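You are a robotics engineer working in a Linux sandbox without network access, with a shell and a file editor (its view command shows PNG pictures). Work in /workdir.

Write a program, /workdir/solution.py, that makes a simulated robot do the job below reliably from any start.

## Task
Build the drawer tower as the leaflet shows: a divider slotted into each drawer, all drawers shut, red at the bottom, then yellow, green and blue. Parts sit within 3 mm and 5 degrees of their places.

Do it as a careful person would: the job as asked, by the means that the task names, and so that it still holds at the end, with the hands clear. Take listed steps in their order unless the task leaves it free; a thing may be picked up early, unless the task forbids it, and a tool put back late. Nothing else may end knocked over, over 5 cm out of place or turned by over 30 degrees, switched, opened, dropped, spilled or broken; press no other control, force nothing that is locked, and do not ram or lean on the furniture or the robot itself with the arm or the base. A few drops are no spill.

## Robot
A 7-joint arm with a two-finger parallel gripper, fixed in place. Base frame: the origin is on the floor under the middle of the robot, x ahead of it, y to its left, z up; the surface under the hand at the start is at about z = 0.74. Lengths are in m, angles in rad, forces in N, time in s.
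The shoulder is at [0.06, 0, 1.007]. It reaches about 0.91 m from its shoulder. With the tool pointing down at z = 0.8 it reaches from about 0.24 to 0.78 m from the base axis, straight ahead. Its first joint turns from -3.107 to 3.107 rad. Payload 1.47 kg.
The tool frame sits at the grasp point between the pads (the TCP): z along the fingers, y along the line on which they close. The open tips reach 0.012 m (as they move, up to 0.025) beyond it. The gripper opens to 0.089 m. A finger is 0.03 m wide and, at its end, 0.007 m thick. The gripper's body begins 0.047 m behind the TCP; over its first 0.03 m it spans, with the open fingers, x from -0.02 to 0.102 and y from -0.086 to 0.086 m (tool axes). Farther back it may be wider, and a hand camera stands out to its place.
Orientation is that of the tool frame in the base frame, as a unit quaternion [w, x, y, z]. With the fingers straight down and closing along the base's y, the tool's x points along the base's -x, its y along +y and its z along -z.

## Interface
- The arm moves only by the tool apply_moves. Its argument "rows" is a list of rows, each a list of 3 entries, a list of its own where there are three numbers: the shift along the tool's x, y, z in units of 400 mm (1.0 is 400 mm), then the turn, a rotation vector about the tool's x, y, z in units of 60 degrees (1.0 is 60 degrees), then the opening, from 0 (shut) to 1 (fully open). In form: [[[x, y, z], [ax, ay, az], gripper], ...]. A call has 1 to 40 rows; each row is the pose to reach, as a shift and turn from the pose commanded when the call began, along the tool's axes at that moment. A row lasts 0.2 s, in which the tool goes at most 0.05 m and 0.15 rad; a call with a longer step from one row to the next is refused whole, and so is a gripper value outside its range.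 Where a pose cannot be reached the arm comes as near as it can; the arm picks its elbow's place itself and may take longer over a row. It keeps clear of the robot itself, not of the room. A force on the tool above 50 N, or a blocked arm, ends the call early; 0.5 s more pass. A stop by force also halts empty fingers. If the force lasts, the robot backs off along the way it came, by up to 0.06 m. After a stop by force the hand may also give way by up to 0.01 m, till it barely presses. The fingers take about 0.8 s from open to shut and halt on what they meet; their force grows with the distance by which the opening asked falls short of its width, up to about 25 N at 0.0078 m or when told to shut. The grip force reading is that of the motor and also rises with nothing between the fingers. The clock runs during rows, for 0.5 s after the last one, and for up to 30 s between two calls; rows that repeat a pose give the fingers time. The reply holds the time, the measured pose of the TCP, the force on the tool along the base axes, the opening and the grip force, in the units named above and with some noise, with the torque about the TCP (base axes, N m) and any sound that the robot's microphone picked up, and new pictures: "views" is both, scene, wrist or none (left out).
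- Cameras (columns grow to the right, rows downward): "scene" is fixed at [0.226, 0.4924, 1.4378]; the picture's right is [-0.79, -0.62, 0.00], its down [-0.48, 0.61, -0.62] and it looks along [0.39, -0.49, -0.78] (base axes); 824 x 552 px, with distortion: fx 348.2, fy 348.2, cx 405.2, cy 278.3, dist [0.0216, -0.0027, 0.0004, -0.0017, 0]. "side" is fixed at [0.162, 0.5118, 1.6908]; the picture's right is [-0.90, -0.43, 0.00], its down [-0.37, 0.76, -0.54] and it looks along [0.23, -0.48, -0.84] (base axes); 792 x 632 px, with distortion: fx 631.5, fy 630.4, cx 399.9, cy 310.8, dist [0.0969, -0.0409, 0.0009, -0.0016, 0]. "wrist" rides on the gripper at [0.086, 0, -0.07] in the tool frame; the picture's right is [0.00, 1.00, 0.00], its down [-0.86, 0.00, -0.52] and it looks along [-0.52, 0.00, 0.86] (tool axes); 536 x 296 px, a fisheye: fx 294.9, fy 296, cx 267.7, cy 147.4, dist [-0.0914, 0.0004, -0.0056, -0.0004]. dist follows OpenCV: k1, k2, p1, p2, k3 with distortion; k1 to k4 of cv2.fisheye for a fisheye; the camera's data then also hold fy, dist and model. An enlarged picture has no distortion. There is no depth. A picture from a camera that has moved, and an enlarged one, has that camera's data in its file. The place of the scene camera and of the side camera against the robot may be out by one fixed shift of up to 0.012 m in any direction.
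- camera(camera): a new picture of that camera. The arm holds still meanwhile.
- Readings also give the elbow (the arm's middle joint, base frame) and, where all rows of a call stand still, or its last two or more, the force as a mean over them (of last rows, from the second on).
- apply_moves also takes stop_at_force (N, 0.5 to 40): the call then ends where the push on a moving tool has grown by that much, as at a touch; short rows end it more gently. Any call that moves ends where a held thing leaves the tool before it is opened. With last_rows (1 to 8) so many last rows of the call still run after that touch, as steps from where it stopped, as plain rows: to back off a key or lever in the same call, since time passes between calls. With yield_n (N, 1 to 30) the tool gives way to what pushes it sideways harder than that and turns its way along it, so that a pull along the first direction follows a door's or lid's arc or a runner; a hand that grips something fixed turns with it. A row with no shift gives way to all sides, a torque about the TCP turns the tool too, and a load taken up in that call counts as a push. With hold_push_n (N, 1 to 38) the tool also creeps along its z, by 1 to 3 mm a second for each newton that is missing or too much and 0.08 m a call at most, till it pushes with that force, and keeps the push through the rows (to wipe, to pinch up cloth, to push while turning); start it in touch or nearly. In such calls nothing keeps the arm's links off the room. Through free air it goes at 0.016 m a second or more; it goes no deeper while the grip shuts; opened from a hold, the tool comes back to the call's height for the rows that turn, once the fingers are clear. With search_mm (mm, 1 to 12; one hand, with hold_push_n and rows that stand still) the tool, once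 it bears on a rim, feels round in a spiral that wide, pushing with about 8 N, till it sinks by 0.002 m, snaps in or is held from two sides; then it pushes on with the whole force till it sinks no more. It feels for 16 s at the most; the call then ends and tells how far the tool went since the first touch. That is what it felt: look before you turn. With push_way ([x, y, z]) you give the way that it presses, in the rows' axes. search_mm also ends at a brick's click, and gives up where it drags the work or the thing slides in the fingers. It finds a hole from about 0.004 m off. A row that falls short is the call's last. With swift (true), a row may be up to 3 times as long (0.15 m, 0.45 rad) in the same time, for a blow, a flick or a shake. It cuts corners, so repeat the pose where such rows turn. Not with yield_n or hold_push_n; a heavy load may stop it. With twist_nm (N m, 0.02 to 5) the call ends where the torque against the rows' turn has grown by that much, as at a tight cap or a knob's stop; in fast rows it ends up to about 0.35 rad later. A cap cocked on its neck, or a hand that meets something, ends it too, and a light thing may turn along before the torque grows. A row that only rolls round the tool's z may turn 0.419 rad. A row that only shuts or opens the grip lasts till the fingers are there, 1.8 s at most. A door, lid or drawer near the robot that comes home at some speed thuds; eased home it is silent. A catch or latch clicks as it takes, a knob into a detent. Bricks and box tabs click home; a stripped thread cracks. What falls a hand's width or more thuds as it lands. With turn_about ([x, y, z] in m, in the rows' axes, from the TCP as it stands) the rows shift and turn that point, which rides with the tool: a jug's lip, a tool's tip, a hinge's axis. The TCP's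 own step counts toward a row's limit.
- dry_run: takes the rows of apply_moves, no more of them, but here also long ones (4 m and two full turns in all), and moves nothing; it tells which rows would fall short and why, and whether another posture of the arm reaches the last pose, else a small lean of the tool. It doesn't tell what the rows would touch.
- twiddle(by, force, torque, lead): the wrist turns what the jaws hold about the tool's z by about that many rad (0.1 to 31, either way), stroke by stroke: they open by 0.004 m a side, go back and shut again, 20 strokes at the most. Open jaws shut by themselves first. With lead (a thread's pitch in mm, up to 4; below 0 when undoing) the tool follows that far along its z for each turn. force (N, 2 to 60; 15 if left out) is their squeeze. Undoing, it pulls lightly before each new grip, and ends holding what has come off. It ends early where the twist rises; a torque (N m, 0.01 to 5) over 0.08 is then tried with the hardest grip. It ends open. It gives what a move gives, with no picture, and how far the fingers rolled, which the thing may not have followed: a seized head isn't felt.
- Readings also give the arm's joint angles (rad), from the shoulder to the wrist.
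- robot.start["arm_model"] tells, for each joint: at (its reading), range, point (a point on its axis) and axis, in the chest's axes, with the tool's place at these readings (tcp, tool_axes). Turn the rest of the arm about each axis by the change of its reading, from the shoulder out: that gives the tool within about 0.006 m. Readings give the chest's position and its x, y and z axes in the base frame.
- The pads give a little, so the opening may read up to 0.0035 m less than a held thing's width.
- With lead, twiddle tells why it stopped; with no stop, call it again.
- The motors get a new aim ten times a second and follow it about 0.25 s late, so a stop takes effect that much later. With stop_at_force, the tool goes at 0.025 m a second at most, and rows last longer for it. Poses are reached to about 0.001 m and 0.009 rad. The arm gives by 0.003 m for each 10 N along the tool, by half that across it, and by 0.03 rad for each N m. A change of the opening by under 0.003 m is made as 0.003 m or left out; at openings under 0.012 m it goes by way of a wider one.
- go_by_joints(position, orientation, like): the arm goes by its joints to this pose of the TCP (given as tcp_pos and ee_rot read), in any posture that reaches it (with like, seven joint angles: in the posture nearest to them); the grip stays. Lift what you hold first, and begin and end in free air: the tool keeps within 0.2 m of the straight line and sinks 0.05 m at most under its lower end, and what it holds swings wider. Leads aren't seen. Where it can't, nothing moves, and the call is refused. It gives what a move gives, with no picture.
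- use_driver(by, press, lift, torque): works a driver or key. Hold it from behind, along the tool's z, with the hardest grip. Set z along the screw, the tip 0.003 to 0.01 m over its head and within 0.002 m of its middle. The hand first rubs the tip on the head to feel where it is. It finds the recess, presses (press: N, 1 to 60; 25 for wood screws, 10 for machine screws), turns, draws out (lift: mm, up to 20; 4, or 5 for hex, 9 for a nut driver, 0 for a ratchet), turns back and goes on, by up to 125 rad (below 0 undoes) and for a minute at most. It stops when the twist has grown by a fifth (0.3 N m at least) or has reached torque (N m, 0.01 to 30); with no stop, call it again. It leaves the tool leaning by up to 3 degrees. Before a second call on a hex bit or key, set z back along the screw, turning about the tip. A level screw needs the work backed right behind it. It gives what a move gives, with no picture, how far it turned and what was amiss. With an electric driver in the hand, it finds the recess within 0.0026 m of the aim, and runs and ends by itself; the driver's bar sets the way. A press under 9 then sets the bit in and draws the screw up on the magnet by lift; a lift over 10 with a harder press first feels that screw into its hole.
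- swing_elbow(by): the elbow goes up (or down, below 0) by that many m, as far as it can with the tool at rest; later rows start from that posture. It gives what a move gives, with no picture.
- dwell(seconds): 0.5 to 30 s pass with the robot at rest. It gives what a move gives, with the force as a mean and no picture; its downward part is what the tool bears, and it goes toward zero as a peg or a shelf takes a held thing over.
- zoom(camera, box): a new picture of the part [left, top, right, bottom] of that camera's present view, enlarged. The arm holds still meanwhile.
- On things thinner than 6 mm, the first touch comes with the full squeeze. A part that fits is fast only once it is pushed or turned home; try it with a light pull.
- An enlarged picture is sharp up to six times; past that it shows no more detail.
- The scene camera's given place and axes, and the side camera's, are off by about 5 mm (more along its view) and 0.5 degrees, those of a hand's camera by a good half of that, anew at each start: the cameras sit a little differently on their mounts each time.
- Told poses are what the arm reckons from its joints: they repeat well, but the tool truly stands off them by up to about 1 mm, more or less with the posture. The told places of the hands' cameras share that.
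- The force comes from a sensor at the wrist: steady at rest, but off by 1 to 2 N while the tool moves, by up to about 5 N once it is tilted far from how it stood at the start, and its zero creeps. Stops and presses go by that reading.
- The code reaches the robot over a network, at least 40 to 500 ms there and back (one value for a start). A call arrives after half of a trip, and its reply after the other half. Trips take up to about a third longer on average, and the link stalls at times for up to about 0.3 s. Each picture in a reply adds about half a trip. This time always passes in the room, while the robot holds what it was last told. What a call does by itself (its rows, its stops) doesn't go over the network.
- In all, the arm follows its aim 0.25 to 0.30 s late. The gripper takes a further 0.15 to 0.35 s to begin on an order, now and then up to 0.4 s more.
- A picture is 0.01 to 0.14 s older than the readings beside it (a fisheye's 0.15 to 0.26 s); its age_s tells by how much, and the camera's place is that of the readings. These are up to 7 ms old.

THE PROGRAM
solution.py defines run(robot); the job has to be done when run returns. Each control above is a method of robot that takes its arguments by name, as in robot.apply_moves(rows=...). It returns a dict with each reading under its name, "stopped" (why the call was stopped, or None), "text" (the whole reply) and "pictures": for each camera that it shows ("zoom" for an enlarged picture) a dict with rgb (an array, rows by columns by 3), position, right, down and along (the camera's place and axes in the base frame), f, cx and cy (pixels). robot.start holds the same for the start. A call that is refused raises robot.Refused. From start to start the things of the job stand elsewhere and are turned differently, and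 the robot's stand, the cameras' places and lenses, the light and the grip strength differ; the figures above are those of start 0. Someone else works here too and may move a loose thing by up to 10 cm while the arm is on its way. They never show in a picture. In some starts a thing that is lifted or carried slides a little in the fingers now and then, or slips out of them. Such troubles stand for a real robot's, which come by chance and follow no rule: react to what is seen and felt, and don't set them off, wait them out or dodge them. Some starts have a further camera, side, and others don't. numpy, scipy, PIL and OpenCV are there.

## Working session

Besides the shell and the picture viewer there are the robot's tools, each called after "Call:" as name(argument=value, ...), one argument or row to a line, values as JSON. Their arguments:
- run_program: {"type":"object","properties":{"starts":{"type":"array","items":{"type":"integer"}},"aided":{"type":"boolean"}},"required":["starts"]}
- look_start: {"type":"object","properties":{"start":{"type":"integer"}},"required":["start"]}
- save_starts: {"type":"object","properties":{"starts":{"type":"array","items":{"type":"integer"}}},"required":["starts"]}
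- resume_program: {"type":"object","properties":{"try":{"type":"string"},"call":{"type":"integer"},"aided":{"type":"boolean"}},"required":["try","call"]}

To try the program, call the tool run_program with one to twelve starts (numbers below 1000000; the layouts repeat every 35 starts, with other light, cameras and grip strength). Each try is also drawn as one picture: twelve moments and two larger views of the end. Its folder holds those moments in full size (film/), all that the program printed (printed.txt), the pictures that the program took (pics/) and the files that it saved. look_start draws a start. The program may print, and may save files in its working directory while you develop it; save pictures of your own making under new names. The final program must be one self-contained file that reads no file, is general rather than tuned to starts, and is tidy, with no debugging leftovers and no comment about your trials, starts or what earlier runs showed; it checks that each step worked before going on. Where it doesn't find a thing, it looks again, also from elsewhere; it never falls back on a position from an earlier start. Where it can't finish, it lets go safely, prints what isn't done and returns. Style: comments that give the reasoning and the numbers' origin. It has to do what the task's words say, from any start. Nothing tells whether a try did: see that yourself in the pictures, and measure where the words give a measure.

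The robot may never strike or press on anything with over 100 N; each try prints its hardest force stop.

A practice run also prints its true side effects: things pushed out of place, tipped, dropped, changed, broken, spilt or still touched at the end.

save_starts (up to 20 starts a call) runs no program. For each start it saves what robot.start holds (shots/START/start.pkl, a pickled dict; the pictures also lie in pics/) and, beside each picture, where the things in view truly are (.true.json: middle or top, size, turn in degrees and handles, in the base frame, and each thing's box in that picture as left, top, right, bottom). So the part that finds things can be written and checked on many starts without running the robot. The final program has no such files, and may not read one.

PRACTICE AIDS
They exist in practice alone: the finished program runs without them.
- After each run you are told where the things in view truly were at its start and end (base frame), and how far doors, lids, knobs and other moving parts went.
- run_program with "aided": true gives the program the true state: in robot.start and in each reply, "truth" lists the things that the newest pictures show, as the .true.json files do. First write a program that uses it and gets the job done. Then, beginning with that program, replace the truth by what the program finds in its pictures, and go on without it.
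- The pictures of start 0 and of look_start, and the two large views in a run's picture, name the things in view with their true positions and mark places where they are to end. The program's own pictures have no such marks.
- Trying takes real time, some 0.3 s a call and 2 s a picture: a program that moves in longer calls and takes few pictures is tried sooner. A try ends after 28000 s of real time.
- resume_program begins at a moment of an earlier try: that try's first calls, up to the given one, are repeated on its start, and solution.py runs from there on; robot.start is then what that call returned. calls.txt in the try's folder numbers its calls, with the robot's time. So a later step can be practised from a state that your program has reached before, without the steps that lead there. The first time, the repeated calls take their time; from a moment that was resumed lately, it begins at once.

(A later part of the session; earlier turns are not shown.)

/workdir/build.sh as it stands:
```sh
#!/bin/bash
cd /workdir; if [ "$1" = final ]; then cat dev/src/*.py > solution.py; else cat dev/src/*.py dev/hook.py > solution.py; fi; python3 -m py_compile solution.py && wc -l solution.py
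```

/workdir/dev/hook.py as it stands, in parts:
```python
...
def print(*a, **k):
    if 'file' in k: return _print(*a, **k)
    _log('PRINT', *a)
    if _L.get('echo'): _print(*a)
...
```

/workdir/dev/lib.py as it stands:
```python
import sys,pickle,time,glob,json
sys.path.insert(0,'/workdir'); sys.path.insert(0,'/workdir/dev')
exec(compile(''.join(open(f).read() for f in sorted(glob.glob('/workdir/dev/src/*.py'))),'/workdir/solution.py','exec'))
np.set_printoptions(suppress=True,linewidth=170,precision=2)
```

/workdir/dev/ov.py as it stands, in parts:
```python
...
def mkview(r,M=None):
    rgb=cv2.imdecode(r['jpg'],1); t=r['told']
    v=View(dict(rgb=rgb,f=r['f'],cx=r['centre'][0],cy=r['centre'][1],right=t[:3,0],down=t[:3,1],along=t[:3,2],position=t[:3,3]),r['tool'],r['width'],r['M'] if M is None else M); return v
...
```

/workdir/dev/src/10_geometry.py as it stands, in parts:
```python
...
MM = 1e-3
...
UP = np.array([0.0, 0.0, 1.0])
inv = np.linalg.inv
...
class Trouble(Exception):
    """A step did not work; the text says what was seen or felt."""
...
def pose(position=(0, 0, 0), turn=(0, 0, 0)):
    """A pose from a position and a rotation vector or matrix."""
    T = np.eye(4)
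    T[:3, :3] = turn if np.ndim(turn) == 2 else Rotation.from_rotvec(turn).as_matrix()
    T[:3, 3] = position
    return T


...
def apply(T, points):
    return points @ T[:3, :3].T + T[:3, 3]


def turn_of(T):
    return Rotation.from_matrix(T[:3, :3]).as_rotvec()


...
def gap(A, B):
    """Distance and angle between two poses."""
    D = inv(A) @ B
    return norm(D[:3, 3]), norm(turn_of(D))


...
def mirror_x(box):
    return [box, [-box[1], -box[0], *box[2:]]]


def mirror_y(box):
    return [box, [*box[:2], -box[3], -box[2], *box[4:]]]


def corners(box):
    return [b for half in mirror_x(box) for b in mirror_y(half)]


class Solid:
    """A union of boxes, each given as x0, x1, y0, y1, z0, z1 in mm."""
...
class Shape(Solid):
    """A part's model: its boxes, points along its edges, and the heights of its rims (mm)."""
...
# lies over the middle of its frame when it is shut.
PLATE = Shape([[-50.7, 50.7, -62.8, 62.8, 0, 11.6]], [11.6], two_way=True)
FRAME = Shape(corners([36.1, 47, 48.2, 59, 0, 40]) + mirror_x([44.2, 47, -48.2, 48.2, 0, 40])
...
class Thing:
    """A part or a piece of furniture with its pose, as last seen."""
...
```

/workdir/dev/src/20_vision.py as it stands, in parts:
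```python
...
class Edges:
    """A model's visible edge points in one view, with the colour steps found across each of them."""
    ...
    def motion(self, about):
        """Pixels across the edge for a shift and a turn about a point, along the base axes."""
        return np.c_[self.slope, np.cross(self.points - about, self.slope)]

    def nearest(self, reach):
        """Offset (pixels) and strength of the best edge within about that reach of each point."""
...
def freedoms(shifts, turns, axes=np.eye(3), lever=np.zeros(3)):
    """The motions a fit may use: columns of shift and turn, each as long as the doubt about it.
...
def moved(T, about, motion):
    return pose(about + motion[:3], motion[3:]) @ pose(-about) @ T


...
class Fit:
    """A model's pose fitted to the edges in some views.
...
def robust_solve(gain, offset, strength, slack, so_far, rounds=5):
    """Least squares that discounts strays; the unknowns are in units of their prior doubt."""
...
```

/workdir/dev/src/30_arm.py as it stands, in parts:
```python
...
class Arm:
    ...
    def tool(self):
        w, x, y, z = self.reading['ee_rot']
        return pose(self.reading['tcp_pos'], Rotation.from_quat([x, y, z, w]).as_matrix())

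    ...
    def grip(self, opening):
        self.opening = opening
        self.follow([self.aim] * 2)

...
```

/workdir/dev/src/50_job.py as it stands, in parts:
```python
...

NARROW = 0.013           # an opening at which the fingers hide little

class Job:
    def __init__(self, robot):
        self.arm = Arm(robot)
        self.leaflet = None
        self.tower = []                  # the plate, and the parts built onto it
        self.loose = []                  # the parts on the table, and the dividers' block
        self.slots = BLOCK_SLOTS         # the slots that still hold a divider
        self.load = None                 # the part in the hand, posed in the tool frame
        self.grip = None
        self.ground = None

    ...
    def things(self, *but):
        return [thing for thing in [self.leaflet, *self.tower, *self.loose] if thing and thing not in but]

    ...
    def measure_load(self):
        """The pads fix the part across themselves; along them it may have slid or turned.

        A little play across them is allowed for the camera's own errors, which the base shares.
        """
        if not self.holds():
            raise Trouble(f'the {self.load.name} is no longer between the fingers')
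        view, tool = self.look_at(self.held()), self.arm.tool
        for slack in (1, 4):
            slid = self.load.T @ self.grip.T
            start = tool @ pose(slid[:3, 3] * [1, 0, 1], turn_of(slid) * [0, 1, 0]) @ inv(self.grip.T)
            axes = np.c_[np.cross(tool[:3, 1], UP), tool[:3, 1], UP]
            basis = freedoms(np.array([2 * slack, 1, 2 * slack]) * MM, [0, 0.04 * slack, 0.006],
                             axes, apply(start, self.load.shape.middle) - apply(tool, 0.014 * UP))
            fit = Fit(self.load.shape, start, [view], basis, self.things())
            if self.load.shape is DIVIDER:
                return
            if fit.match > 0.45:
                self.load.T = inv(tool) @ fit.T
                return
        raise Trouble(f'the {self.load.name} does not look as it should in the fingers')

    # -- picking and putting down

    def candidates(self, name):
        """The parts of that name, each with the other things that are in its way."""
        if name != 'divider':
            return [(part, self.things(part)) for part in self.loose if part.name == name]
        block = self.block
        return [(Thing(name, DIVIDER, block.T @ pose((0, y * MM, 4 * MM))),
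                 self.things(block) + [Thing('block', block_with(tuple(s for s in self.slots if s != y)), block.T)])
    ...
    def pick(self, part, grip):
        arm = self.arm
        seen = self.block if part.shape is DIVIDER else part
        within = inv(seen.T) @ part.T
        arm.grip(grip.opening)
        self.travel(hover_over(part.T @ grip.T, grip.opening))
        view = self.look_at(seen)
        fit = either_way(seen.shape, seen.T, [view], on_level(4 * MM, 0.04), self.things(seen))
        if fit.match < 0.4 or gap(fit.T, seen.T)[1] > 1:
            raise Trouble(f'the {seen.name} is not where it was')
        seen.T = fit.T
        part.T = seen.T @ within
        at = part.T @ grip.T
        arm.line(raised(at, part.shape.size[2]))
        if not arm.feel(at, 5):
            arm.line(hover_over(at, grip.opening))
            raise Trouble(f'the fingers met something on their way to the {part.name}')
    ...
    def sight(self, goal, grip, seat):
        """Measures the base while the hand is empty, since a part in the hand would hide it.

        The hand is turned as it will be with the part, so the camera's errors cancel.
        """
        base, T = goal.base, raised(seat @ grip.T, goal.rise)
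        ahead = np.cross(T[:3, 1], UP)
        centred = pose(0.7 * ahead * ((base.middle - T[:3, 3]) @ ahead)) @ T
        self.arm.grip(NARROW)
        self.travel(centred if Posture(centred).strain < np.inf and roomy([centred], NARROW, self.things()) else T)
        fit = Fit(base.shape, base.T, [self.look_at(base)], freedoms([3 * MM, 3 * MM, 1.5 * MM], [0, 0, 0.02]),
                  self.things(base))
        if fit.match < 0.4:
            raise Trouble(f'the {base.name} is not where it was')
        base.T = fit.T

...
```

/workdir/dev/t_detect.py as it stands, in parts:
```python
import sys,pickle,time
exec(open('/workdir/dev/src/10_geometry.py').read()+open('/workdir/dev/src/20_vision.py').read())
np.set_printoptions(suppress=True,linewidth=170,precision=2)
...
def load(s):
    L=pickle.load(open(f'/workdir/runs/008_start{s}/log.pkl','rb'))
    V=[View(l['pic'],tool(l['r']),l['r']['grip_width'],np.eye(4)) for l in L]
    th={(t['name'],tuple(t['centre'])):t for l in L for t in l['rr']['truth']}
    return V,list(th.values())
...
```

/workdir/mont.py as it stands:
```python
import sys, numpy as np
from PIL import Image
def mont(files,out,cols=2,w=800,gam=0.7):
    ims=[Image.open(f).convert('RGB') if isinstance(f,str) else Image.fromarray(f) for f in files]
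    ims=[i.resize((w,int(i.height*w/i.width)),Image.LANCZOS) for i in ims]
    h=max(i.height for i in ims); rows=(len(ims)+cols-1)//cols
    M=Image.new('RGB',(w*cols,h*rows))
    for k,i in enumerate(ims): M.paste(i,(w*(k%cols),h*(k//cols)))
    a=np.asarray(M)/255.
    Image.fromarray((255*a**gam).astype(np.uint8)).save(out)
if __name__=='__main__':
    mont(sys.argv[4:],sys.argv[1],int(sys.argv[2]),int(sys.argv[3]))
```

View /workdir/m1.png

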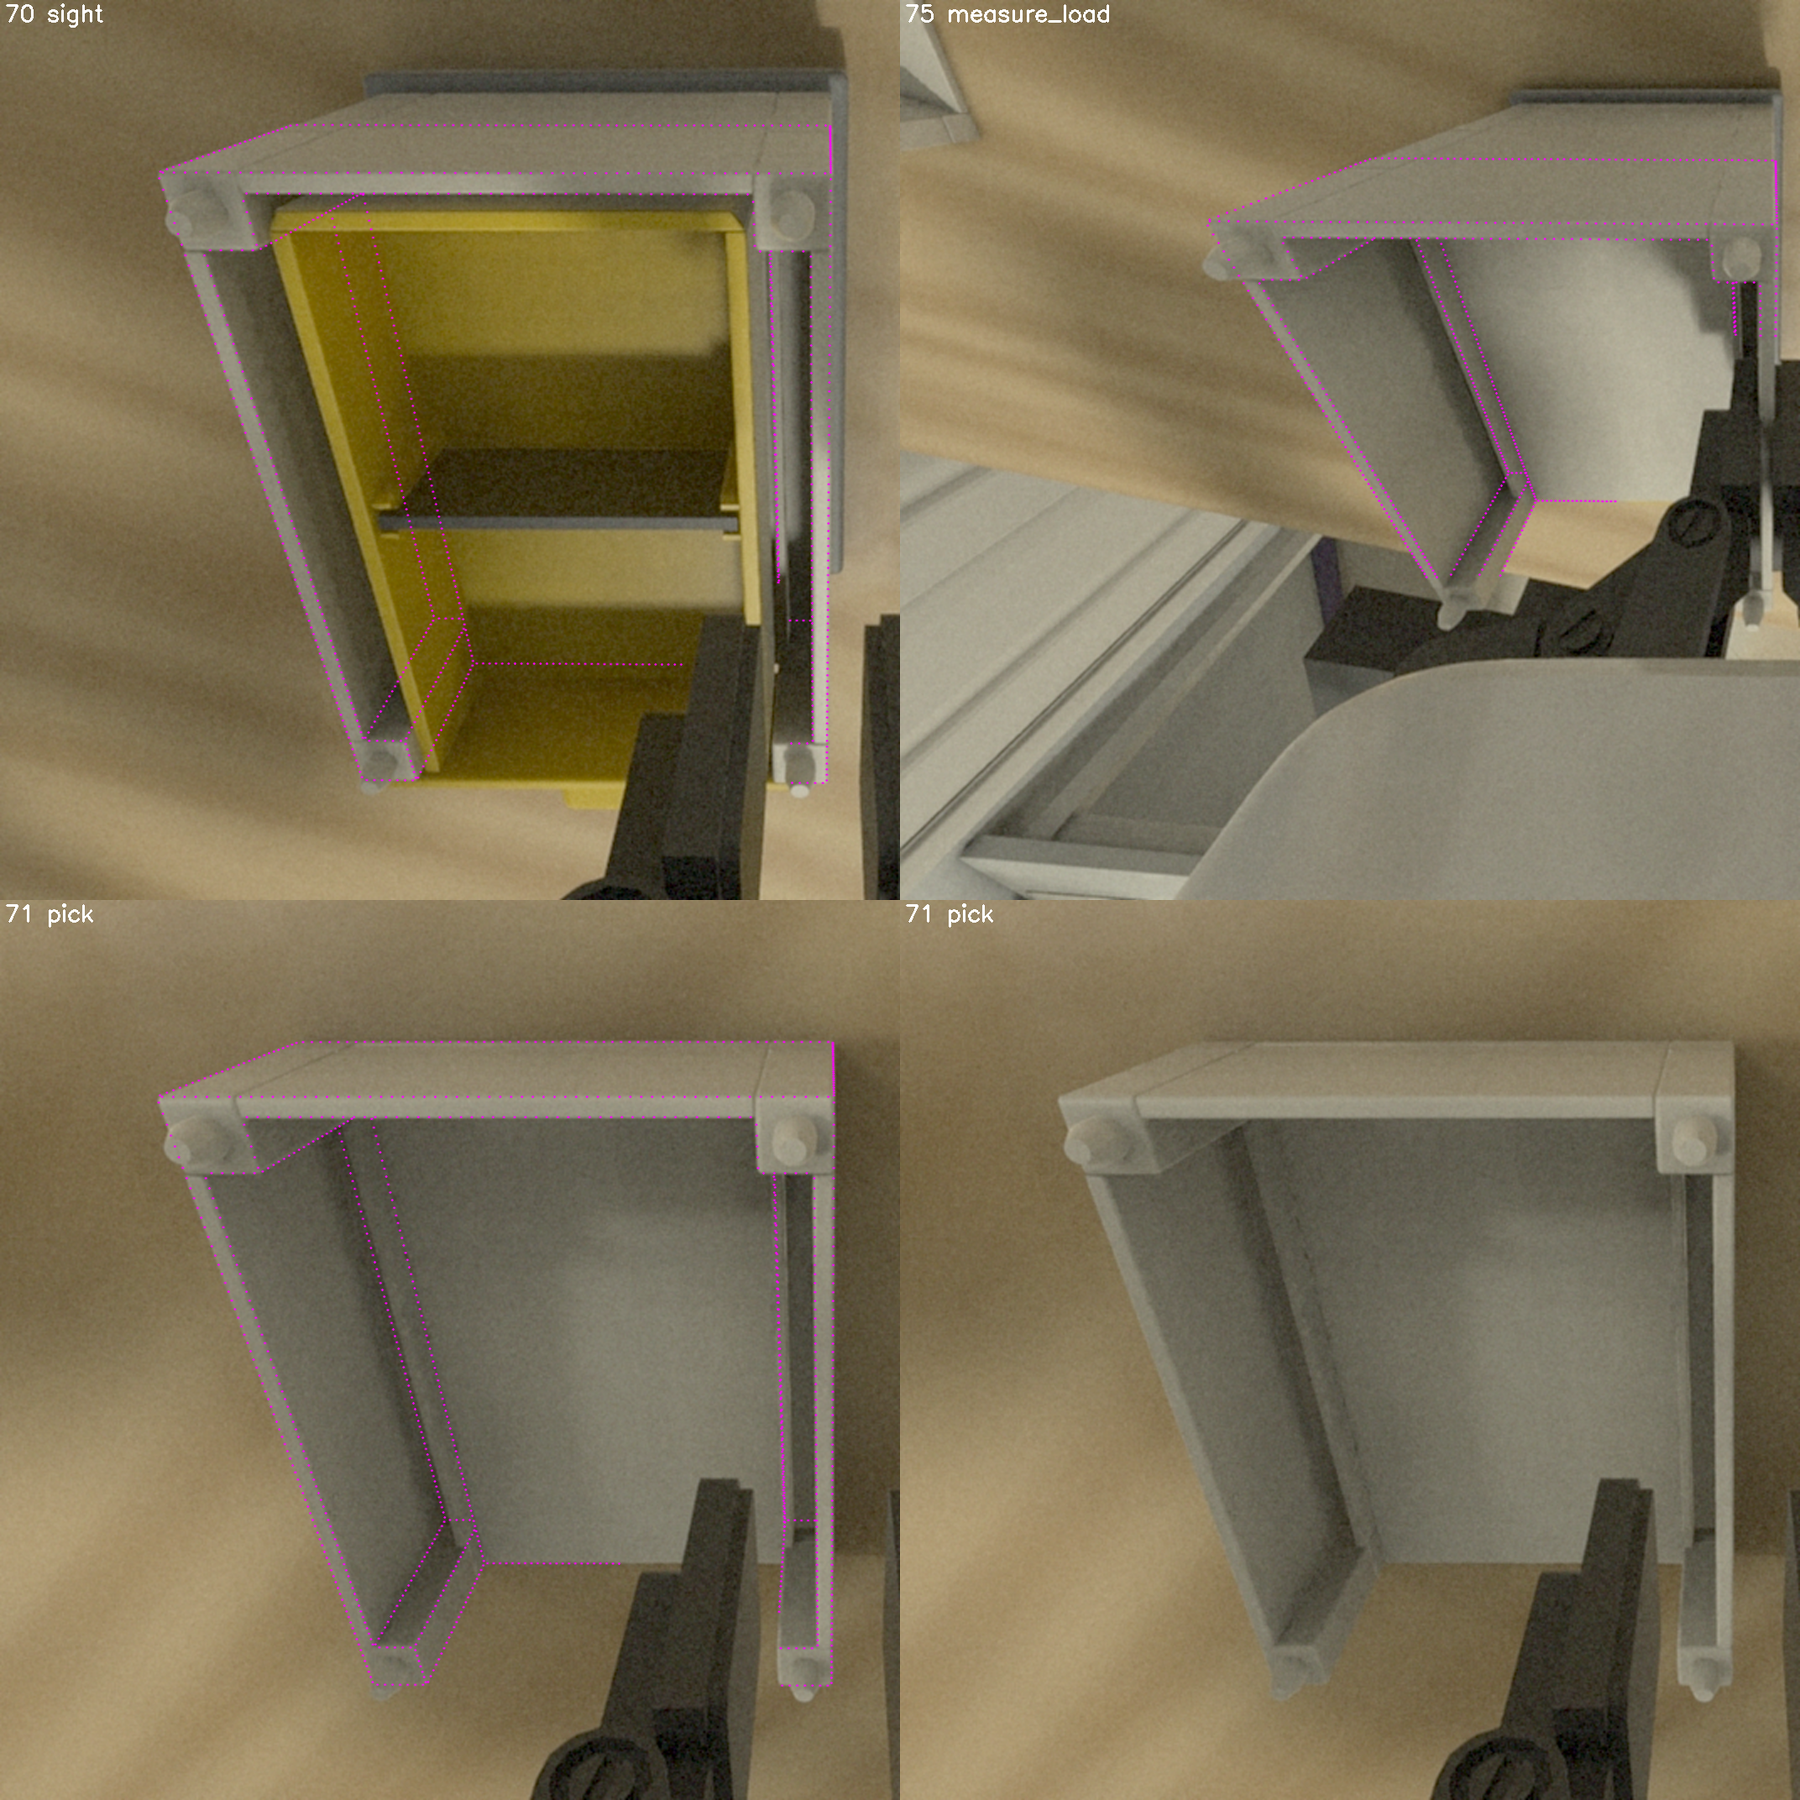

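```bash
cd /workdir/dev && cat > a.py <<'E'
from ov import *
ims=[]
for d,ids in (('011_start3',None),('011_start1',None)):
    V=pickle.load(open(f'/workdir/runs/{d}/views.pkl','rb'))
    c=[r for r in V if r['by']=='pick' and r['fits'] and r['fits'][0][0]=='frame' and r['fits'][0][4]>.4]
    print([(r['id'],round(r['f'])) for r in c])
    for r in c[1:3]:
        im=cv2.imdecode(r['jpg'],1).astype(float); lo,hi=np.percentile(im,[8,99]); im=np.clip((im-lo)/(hi-lo),0,1)**.9*255
        ims.append(im.astype(np.uint8))
mont(ims,'/workdir/m1.png',2,900,1)
E
python3 a.py; sed -n 1,60p dims.py
```

```text
[(27, 548), (49, 548), (74, 572), (98, 550)]
[(26, 554), (48, 553), (70, 557), (92, 556)]
import sys; sys.path.insert(0,'/workdir'); sys.path.insert(0,'/workdir/dev')
from base import *
from mont import mont
from scipy.optimize import least_squares
def mir(b): return [b,[-b[1],-b[0],*b[2:]]]
def miry(b): return [b,[b[0],b[1],-b[3],-b[2],*b[4:]]]
def four(b): return [c for a in mir(b) for c in miry(a)]
def frame(w=47,l=59,h=40,t=3,px=11,py=11,fl=2.8,tb=2.8,rx=36,rt=2.8,rh=6.5):
    return four([w-px,w,l-py,l,0,h])+mir([w-t,w,-l+py,l-py,0,h])+[[-w+px,w-px,l-tb,l,0,h],[-rx,rx,-l,l,0,fl]]+mir([rx,rx+rt,-l+py,l-py,0,rh])
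def drawer(w=35.3,yb=66.1,yf=-47.6,h=32.5,t=2.8,tb=2.8,fl=2.5,pw=44,pt=3,ph=35,kw=12,ky=-67,k0=10,k1=24,sy=11.8,sg=1.5,rt=2.8,rd=3.6,rh=26):
    return mir([w-t,w,yf,yb,0,h])+[[-w+t,w-t,yb-tb,yb,0,h],[-w+t,w-t,yf,yb-tb,0,fl],[-pw,pw,yf-pt,yf,0,ph],[-kw,kw,ky,yf-pt,k0,k1]]+mir([w-t-rd,w-t,sy+sg,sy+sg+rt,fl,rh])+mir([w-t-rd,w-t,sy-sg-rt,sy-sg,fl,rh])
def cover(w=47,l=59,fl=11,h=18,t=3,rw=2,rl=56,rh=28,rx=0):
    return [[-w,w,-l,l,0,fl],[rx-rw,rx+rw,-rl,rl,fl,rh]]+mir([w-t,w,-l,l,fl,h])+miry([-w+t,w-t,l-t,l,fl,h])
def plate(w=51,l=63,h=12): return [[-w,w,-l,l,0,h]]
def block(w=42,l=72,h=13,dw=31.5,dt=1.2,dh=32,s=36): return [[-w,w,-l,l,0,h]]+[[-dw,dw,k*s-dt,k*s+dt,h,dh] for k in(-1.5,-.5,.5,1.5)]
def samples(B,step=2.):
    B=np.array(B,float).reshape(-1,3,2); out=[]
    for i,b in enumerate(B):
        for a in range(3):
            n=max(1,int((b[a,1]-b[a,0])/step)); o=[k for k in range(3) if k!=a]
            for u in(0,1):
                for v in(0,1):
                    for t in (np.arange(n)+.5)/n:
                        f=np.zeros(3); f[a]=t; f[o[0]]=u; f[o[1]]=v; out.append([i,a,*f])
    S=np.array(out); P=pts(B,S); ax=S[:,1].astype(int); E=np.eye(3); n=0
    for u in(-1,1):
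        for v in(-1,1):
            Q=P+.2*(u*E[(ax+1)%3]+v*E[(ax+2)%3]); n=n+((Q[:,None]>B[:,:,0])&(Q[:,None]<B[:,:,1])).all(2).any(1)
    return S[(n==1)|(n==3)]
def pts(B,S):
    B=np.array(B,float).reshape(-1,3,2)[S[:,0].astype(int)]; return B[:,:,0]+S[:,2:]*(B[:,:,1]-B[:,:,0])
def visible(B,P,eye):
    B=np.array(B,float).reshape(-1,3,2); d=eye-P; d/=np.linalg.norm(d,axis=1)[:,None]; O=P+d*.5
    t0=(B[None,:,:,0]+.02-O[:,None])/d[:,None]; t1=(B[None,:,:,1]-.02-O[:,None])/d[:,None]
    a=np.minimum(t0,t1).max(2); b=np.maximum(t0,t1).min(2); return ~((b>np.maximum(a,0))).any(1)
def cam(p,c):
    R=np.array([p['right'],p['down'],p['along']]).T; R=Rot.from_matrix(R).as_matrix(); R2=R@rot(c[:3]*1e-3)
    return dict(p,position=p['position']+R@c[3:]*1e-3,right=R2[:,0],down=R2[:,1],along=R2[:,2])
def world(P,q): return (P@rot([0,0,np.radians(q[2])]).T+[q[0],q[1],740])*1e-3
def find(img,uv,nr,rng):
    s=np.arange(-rng-1,rng+1.01,.5); tg=np.c_[-nr[:,1],nr[:,0]]; pr=0
    for k in(-2,0,2):
        X=(uv[:,None]+s[None,:,None]*nr[:,None]+k*tg[:,None]).astype(np.float32); pr=pr+cv2.remap(img,X[...,0],X[...,1],cv2.INTER_LINEAR)/3
    g=np.linalg.norm(pr[:,2:]-pr[:,:-2],axis=2); s=s[1:-1]
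    pk=(g[:,1:-1]>=g[:,2:])&(g[:,1:-1]>g[:,:-2]); sc=np.where(pk,g[:,1:-1]**.5*np.exp(-.5*(s[1:-1]/rng*1.5)**2),0); i=sc.argmax(1)+1; r=np.arange(len(i))
    a,b,c=g[r,i-1],g[r,i],g[r,i+1]; off=s[i]+.25*(a-c)/np.minimum(a-2*b+c,-1e-6)
    return off,np.where(sc.max(1)>0,b,0)
if __name__=='__main__':
    import inspect
    L=pickle.load(open('/workdir/runs/004_start0/log.pkl','rb')); Z=[l for l in L if l['tag'][-1]=='zoom']
    fn={'weighted foot plate':plate,'yellow stacking drawer':drawer,'tier frame':frame,'divider block':block,'tower top cover':cover}
    q0={'weighted foot plate':[597,64,-155],'yellow stacking drawer':[424,-120,-87],'tier frame':[429,179,-90],'divider block':[397,-359,-87],'tower top cover':[603,-436,60]}
    names=list(fn); d0={n:{k:v.default for k,v in inspect.signature(fn[n]).parameters.items()} for n in names}
    x0=np.r_[np.zeros(6),np.concatenate([np.r_[q0[n],list(d0[n].values())] for n in names]),np.zeros(6*len(Z))]; x=x0.copy()
    def un(x):
        k=6;o={}
        for n in names: m=len(d0[n]); o[n]=(x[k:k+3],dict(zip(d0[n],x[k+3:k+3+m]))); k+=3+m
        return x[:6],o,x[k:].reshape(-1,6)
    N=len(x0)-6*len(Z); sig=np.r_[np.full(N,1.5),np.tile([.3,.3,.3,.3,.3,.3],len(Z))]; sig[:6]=5
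    imgs=[cv2.GaussianBlur(np.sqrt(l['pic']['rgb'].astype(np.float32))*16,(0,0),.8) for l in Z]
```

View /workdir/m1.png

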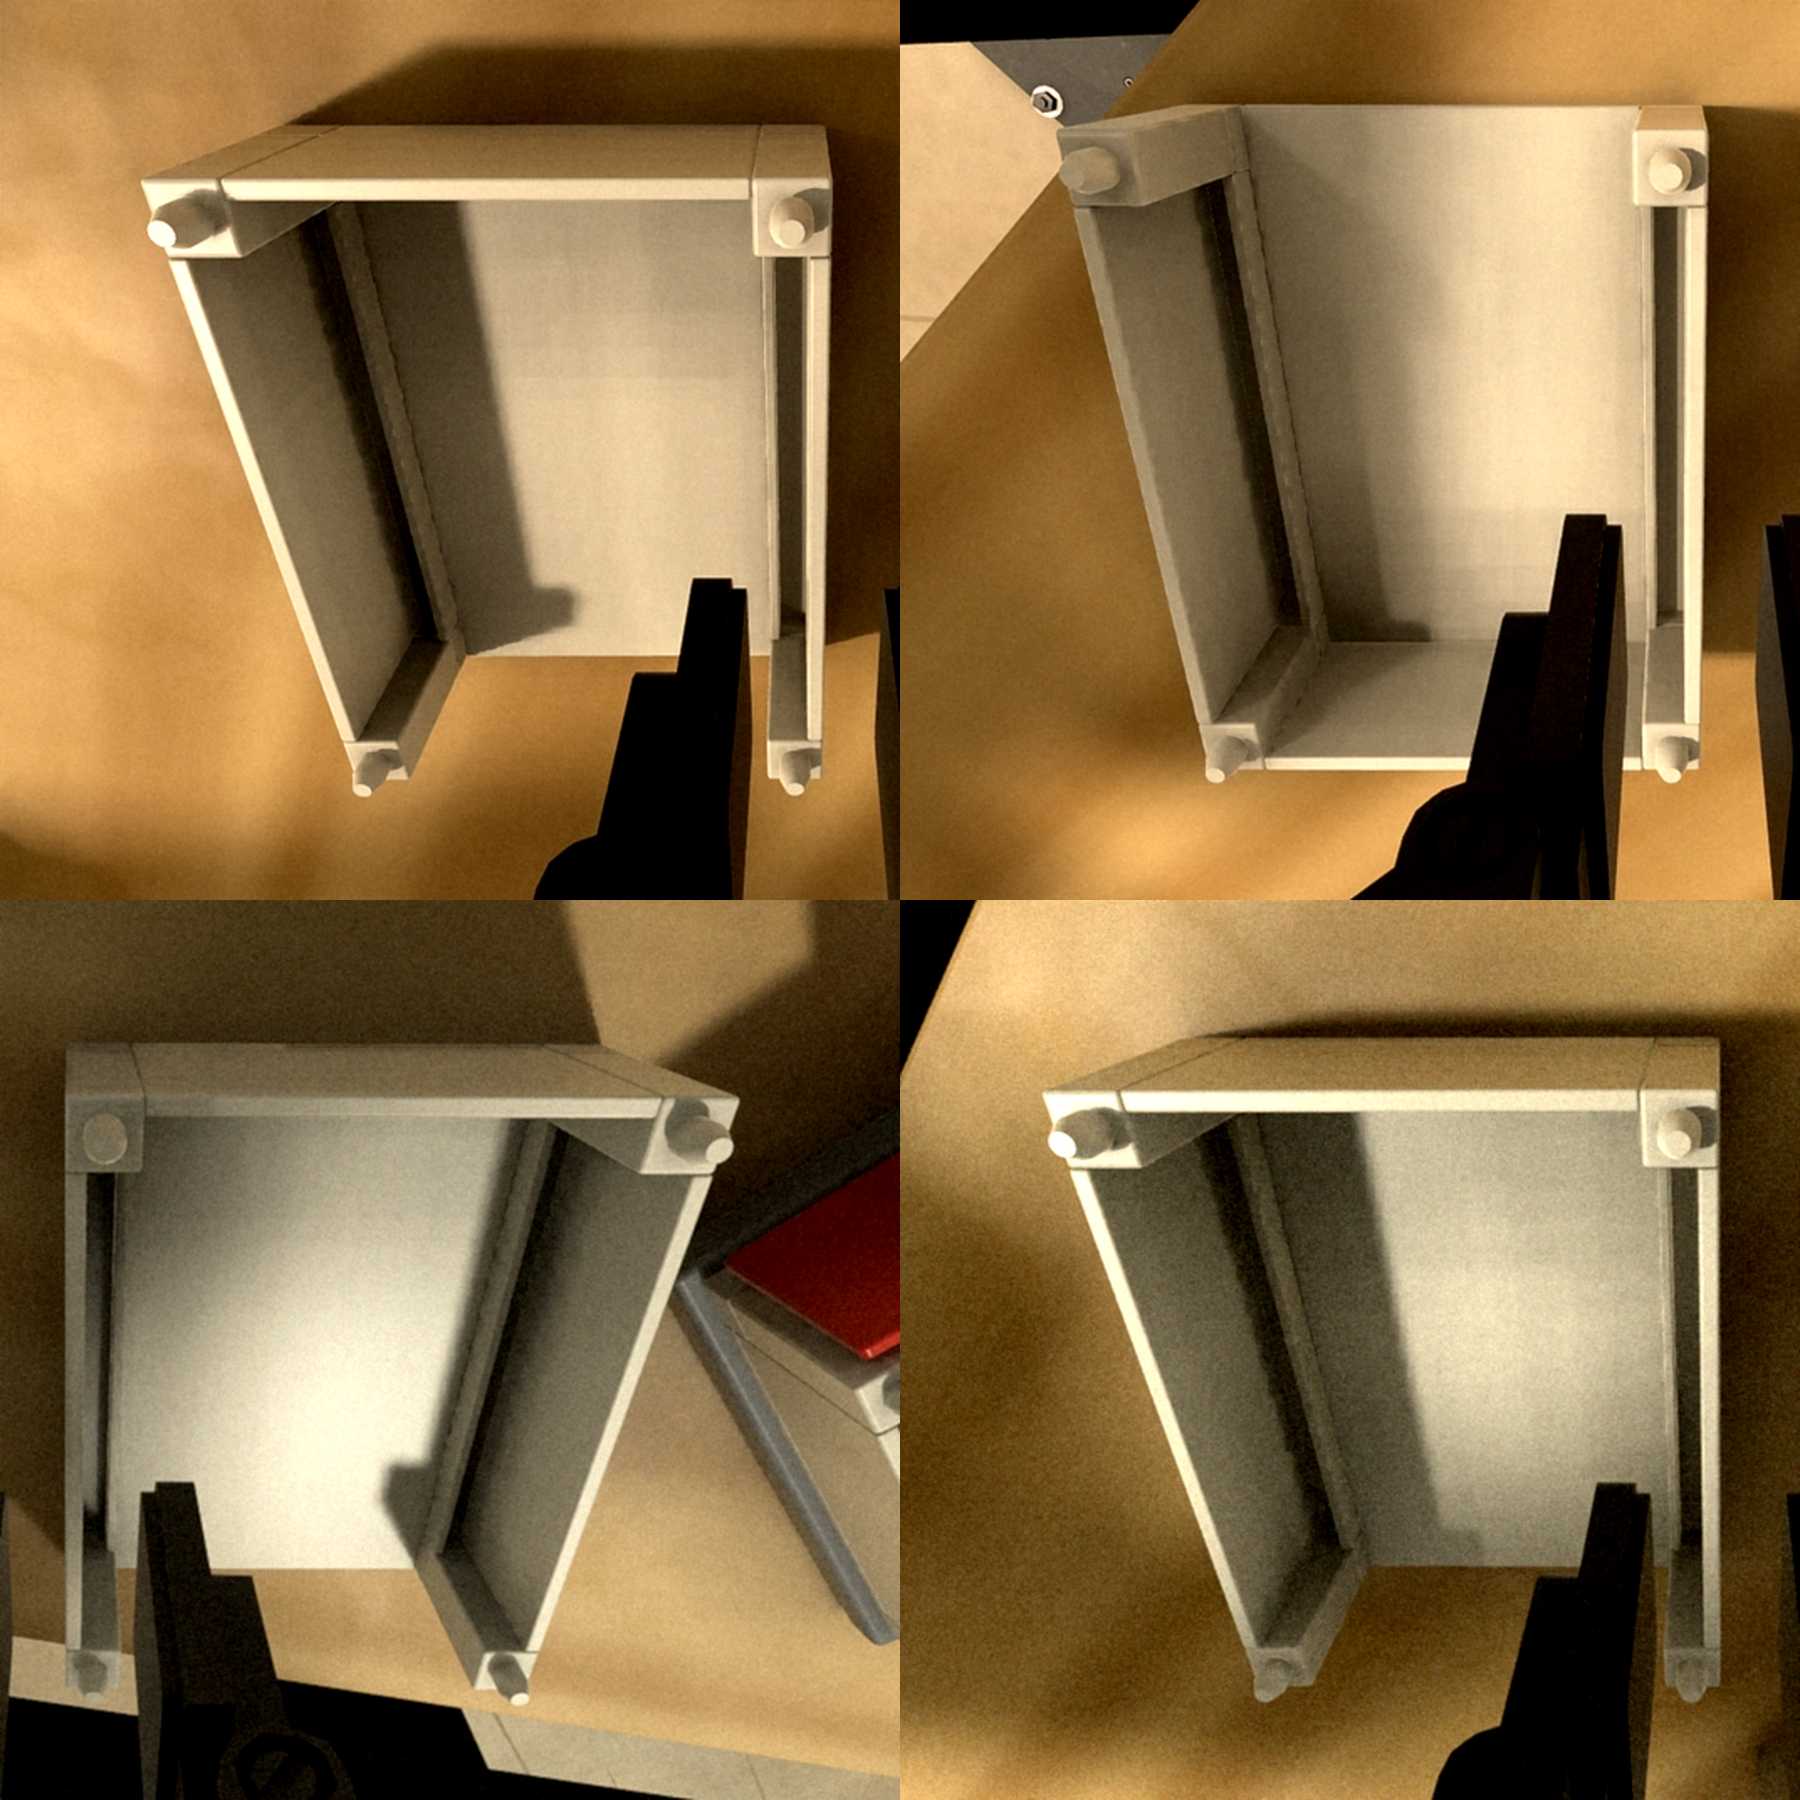

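```bash
cd /workdir/dev && cat > dims2.py <<'E'
from ov import *
import inspect
def frame(px=36.1,py=48.2,wi=44.2,bi=56.2,fl=3,ro=38.2,rh=7,wo=47,bo=59):
    return corners([px,47,py,59,0,40])+mirror_x([wi,wo,-py,py,0,40])+[[-px,px,bi,bo,0,40],[-px,px,-59,bi,0,fl]]+mirror_x([px,ro,-py,py,0,rh])
def drawer(wi=32.4,wo=35.3,yb=54.5,bi=51.7,h=33,fl=2.9,pw=43.7,pf=-61.7,ph=35,kw=11.7,ky=-78.3,k0=10.5,k1=24.5,ri=28.8,a0=2.0,a1=5.1,b0=-4.1,b1=-1.0,rh=27):
    return mirror_x([wi,wo,-59,yb,0,h])+[[-wi,wi,bi,yb,0,h],[-wi,wi,-59,bi,0,fl],[-pw,pw,pf,-59,0,ph],[-kw,kw,ky,pf,k0,k1]]+mirror_x([ri,wi,a0,a1,fl,rh])+mirror_x([ri,wi,b0,b1,fl,rh])
def plate(w=50.7,l=62.8,h=11.6): return [[-w,w,-l,l,0,h]]
def cover(fl=10.5,rw=1.95,rl=56,rh=28,wi=44.3,li=56.3,h=19):
    return [[-47,47,-59,59,0,fl],[-rw,rw,-rl,rl,fl,rh]]+mirror_x([wi,47,-59,59,fl,h])+mirror_y([-wi,wi,li,59,fl,h])
name=sys.argv[1]; fn=globals()[name]; d0={k:v.default for k,v in inspect.signature(fn).parameters.items()}; x=np.array(list(d0.values()),float); x0=x.copy()
items=[]
for d in sys.argv[2:]:
  for dd in glob.glob(f'/workdir/runs/{d}'):
    for r in pickle.load(open(dd+'/views.pkl','rb')):
        fs=[f for f in r['fits'] if f[0]==name and f[4]>.45]
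        if fs and r['by'] in('pick','sight'):
            f=max(fs,key=lambda f:f[4]); bl=[Thing(n,Solid(b),T) for n,b,T in r['things'] if gap(T,f[3])[0]>0.0025 or len(b)!=len(f[1])]
            items.append([mkview(r),f[3].copy(),bl,f[3].copy()])
print(len(items),'views')
def mk(x): return Shape(fn(*x),[0],pitch=2*MM)
def dpts(sh,P,x):
    B=np.array(fn(*x),float).reshape(-1,3,2)*MM; out=np.zeros((len(P),3,len(x)))
    for k in range(len(x)):
        y=x.copy(); y[k]+=1; D=np.array(fn(*y),float).reshape(-1,3,2)*MM-B
        for b in range(len(B)):
            ins=((P>=B[b,:,0]-1e-7)&(P<=B[b,:,1]+1e-7)).all(1)
            for a in range(3):
                for s in(0,1):
                    m=ins&(np.abs(P[:,a]-B[b,a,s])<1e-7)
                    if abs(D[b,a,s])>0: out[m,a,k]=D[b,a,s]
    return out
for it,reach in enumerate((1.0,1.0,.7,.7,.5,.5,.4,.4)):
    sh=mk(x); G=[];O=[];S=[];K=[]; n=len(x); reach*=MM; ms=[]
    for j,(v,T,bl,T0) in enumerate(items):
        e=Edges(v,sh,T,bl,2*reach); P=apply(inv(T),e.points); g=np.zeros((e.count,n+6*len(items)))
        g[:,:n]=np.einsum('pa,pak->pk',e.slope@T[:3,:3],dpts(sh,P,x))*1.0
        g[:,n+6*j:n+6*j+6]=e.motion(apply(T,sh.middle))*[2e-3,2e-3,.6e-3,.002,.002,.01]
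        o,s=e.nearest(reach); G.append(g);O.append(o);S.append(s);K.append(np.maximum(e.scale*reach/2,.5)); ms.append((s*(abs(o)<2*K[-1]))[e.convex].mean())
    sc=np.array([2e-3,2e-3,.6e-3,.002,.002,.01])
    so=np.r_[x-x0,np.concatenate([np.r_[apply(T,sh.middle)-apply(T0,sh.middle),turn_of(T@inv(T0))]/sc for v,T,bl,T0 in items])]
    c=robust_solve(np.vstack(G),np.hstack(O),np.hstack(S),np.hstack(K),so)
    x+=c[:n]
    for j,q in enumerate(items): q[1]=moved(q[1],apply(q[1],sh.middle),c[n+6*j:n+6*j+6]*sc)
print(dict(zip(d0,np.round(x,2).tolist())),'match',np.mean(ms).round(3))
print('mean pose change',np.mean([np.r_[(inv(T0)@T)[:3,3],turn_of(inv(T0)@T)]*1e3 for v,T,bl,T0 in items],0))
E
for n in frame drawer plate cover; do OMP_NUM_THREADS=1 python3 dims2.py $n '011_*' '009_*' '010_start[13]'; done
```

```text
42 views
{'px': 36.15, 'py': 48.1, 'wi': 44.13, 'bi': 56.08, 'fl': 3.19, 'ro': 38.3, 'rh': 6.62, 'wo': 47.09, 'bo': 58.99} match 0.607
mean pose change [-0.01  0.03 -0.12  0.27 -0.19  0.2 ]
29 views
{'wi': 32.42, 'wo': 35.23, 'yb': 54.65, 'bi': 51.74, 'h': 32.76, 'fl': 2.7, 'pw': 43.58, 'pf': -61.64, 'ph': 34.78, 'kw': 11.63, 'ky': -79.04, 'k0': 10.33, 'k1': 24.02, 'ri': 28.8, 'a0': 2.03, 'a1': 5.17, 'b0': -4.18, 'b1': -1.01, 'rh': 29.73} match 0.668
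mean pose change [-0.01 -0.02  0.02  0.   -0.11 -0.  ]
5 views
{'w': 51.1, 'l': 62.96, 'h': 10.45} match 0.569
mean pose change [ 0.1  -0.31  0.03  0.05  0.14  0.08]
5 views
{'fl': 11.05, 'rw': 1.98, 'rl': 55.92, 'rh': 27.9, 'wi': 44.35, 'li': 56.21, 'h': 18.83} match 0.807
mean pose change [-0.02  0.   -0.05  0.36  0.36 -0.02]
```

```bash
cd /workdir && grep -h -B3 "not where it was" runs/011_start*/log.txt | grep fit | cut -c1-110; cd dev/src && python3 - <<'E'
p='10_geometry.py'; s=open(p).read()
a=s.index('PLATE = Shape'); b=s.index('BLOCK_SLOTS')
s=s[:a]+'''PLATE = Shape([[-51, 51, -63, 63, 0, 10.6]], [10.6], two_way=True)      # up to its bevel; it is 12 thick
FRAME = Shape(corners([36.1, 47, 48.1, 59, 0, 40]) + mirror_x([44.1, 47, -48.1, 48.1, 0, 40])
              + [[-36.1, 36.1, 56.1, 59, 0, 40], [-36.1, 36.1, -59, 56.1, 0, 3]]
              + mirror_x([36.1, 38.3, -48.1, 48.1, 0, 6.6]), [40])
DRAWER = Shape(mirror_x([32.4, 35.3, -59, 54.6, 0, 32.8])
               + [[-32.4, 32.4, 51.7, 54.6, 0, 32.8], [-32.4, 32.4, -59, 51.7, 0, 2.8],
                  [-43.6, 43.6, -61.7, -59, 0, 34.8], [-11.7, 11.7, -78.8, -61.7, 10.3, 24.2]]
               + mirror_x([28.8, 32.4, 2.0, 5.1, 2.8, 29.7]) + mirror_x([28.8, 32.4, -4.1, -1.0, 2.8, 29.7]),
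               [33.8])
DIVIDER = Shape([[-31.6, 31.6, -1.2, 1.2, 0, 28]], [28], two_way=True, pitch=1 * MM)
COVER = Shape([[-47, 47, -59, 59, 0, 11], [-2, 2, -56, 56, 11, 28]]
              + mirror_x([44.3, 47, -59, 59, 11, 18.9]) + mirror_y([-44.3, 44.3, 56.2, 59, 11, 18.9]),
              [18.9, 28], two_way=True)
'''+s[b:]
open(p,'w').write(s)
p='50_job.py'; s=open(p).read()
a=s.index('        for slack in (1, 4):'); b=s.index('    # -- picking and putting')
s=s[:a]+'''        slid = self.load.T @ self.grip.T
        start = tool @ pose(slid[:3, 3] * [1, 0, 1], turn_of(slid) * [0, 1, 0]) @ inv(self.grip.T)
        axes = np.c_[np.cross(tool[:3, 1], UP), tool[:3, 1], UP]
        lever = apply(start, self.load.shape.middle) - apply(tool, 0.014 * UP)
        near, far = (Fit(self.load.shape, start, [view],
                         freedoms([slide, MM, slide], [0, 20 * slide, 0.006], axes, lever), self.things())
                     for slide in (2 * MM, 8 * MM))
        if self.load.shape is DIVIDER:
            return
        fit = far if far.match > near.match + 0.03 else near
        if fit.match < SURE:
            raise Trouble(f'the {self.load.name} does not look as it should in the fingers')
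        self.load.T = inv(tool) @ fit.T

'''+s[b:]
s=s.replace("if fit.match < 0.4 or","if fit.match < SURE or").replace("if fit.match < 0.4:","if fit.match < SURE:")
s=s.replace("NARROW = 0.013 ","SURE = 0.33              # a close fit matches by 0.45 to 0.9 on the part, and by under 0.25 off it\nNARROW = 0.013 ")
open(p,'w').write(s)
E
cd /workdir; ./build.sh
```

```text
    fit v[14] w plate m=0.06 seen=0.55 f=556 d [ 1.3 -0.9 -0.   0.   0.   0.7]
    fit v[15] pick frame m=0.05 seen=0.69 f=548 d [-2.5  0.8 -0.   0.   0.  -9.3]
    fit v[15] pick frame m=0.05 seen=0.62 f=548 d [  2.6  -1.5   0.    0.    0.  -10.5]
    fit v[15] pick frame m=0.10 seen=0.69 f=548 d [ -4.2  -4.4   0.    0.    0.  -16. ]
    fit v[15] pick frame m=0.07 seen=0.69 f=548 d [ 4.6 -0.2  0.   0.   0.  -8.4]
    fit v[86] w frame m=0.35 seen=0.47 f=578 d [-1.   0.4 -1.1  0.   0.   8.4]
1453 solution.py
```

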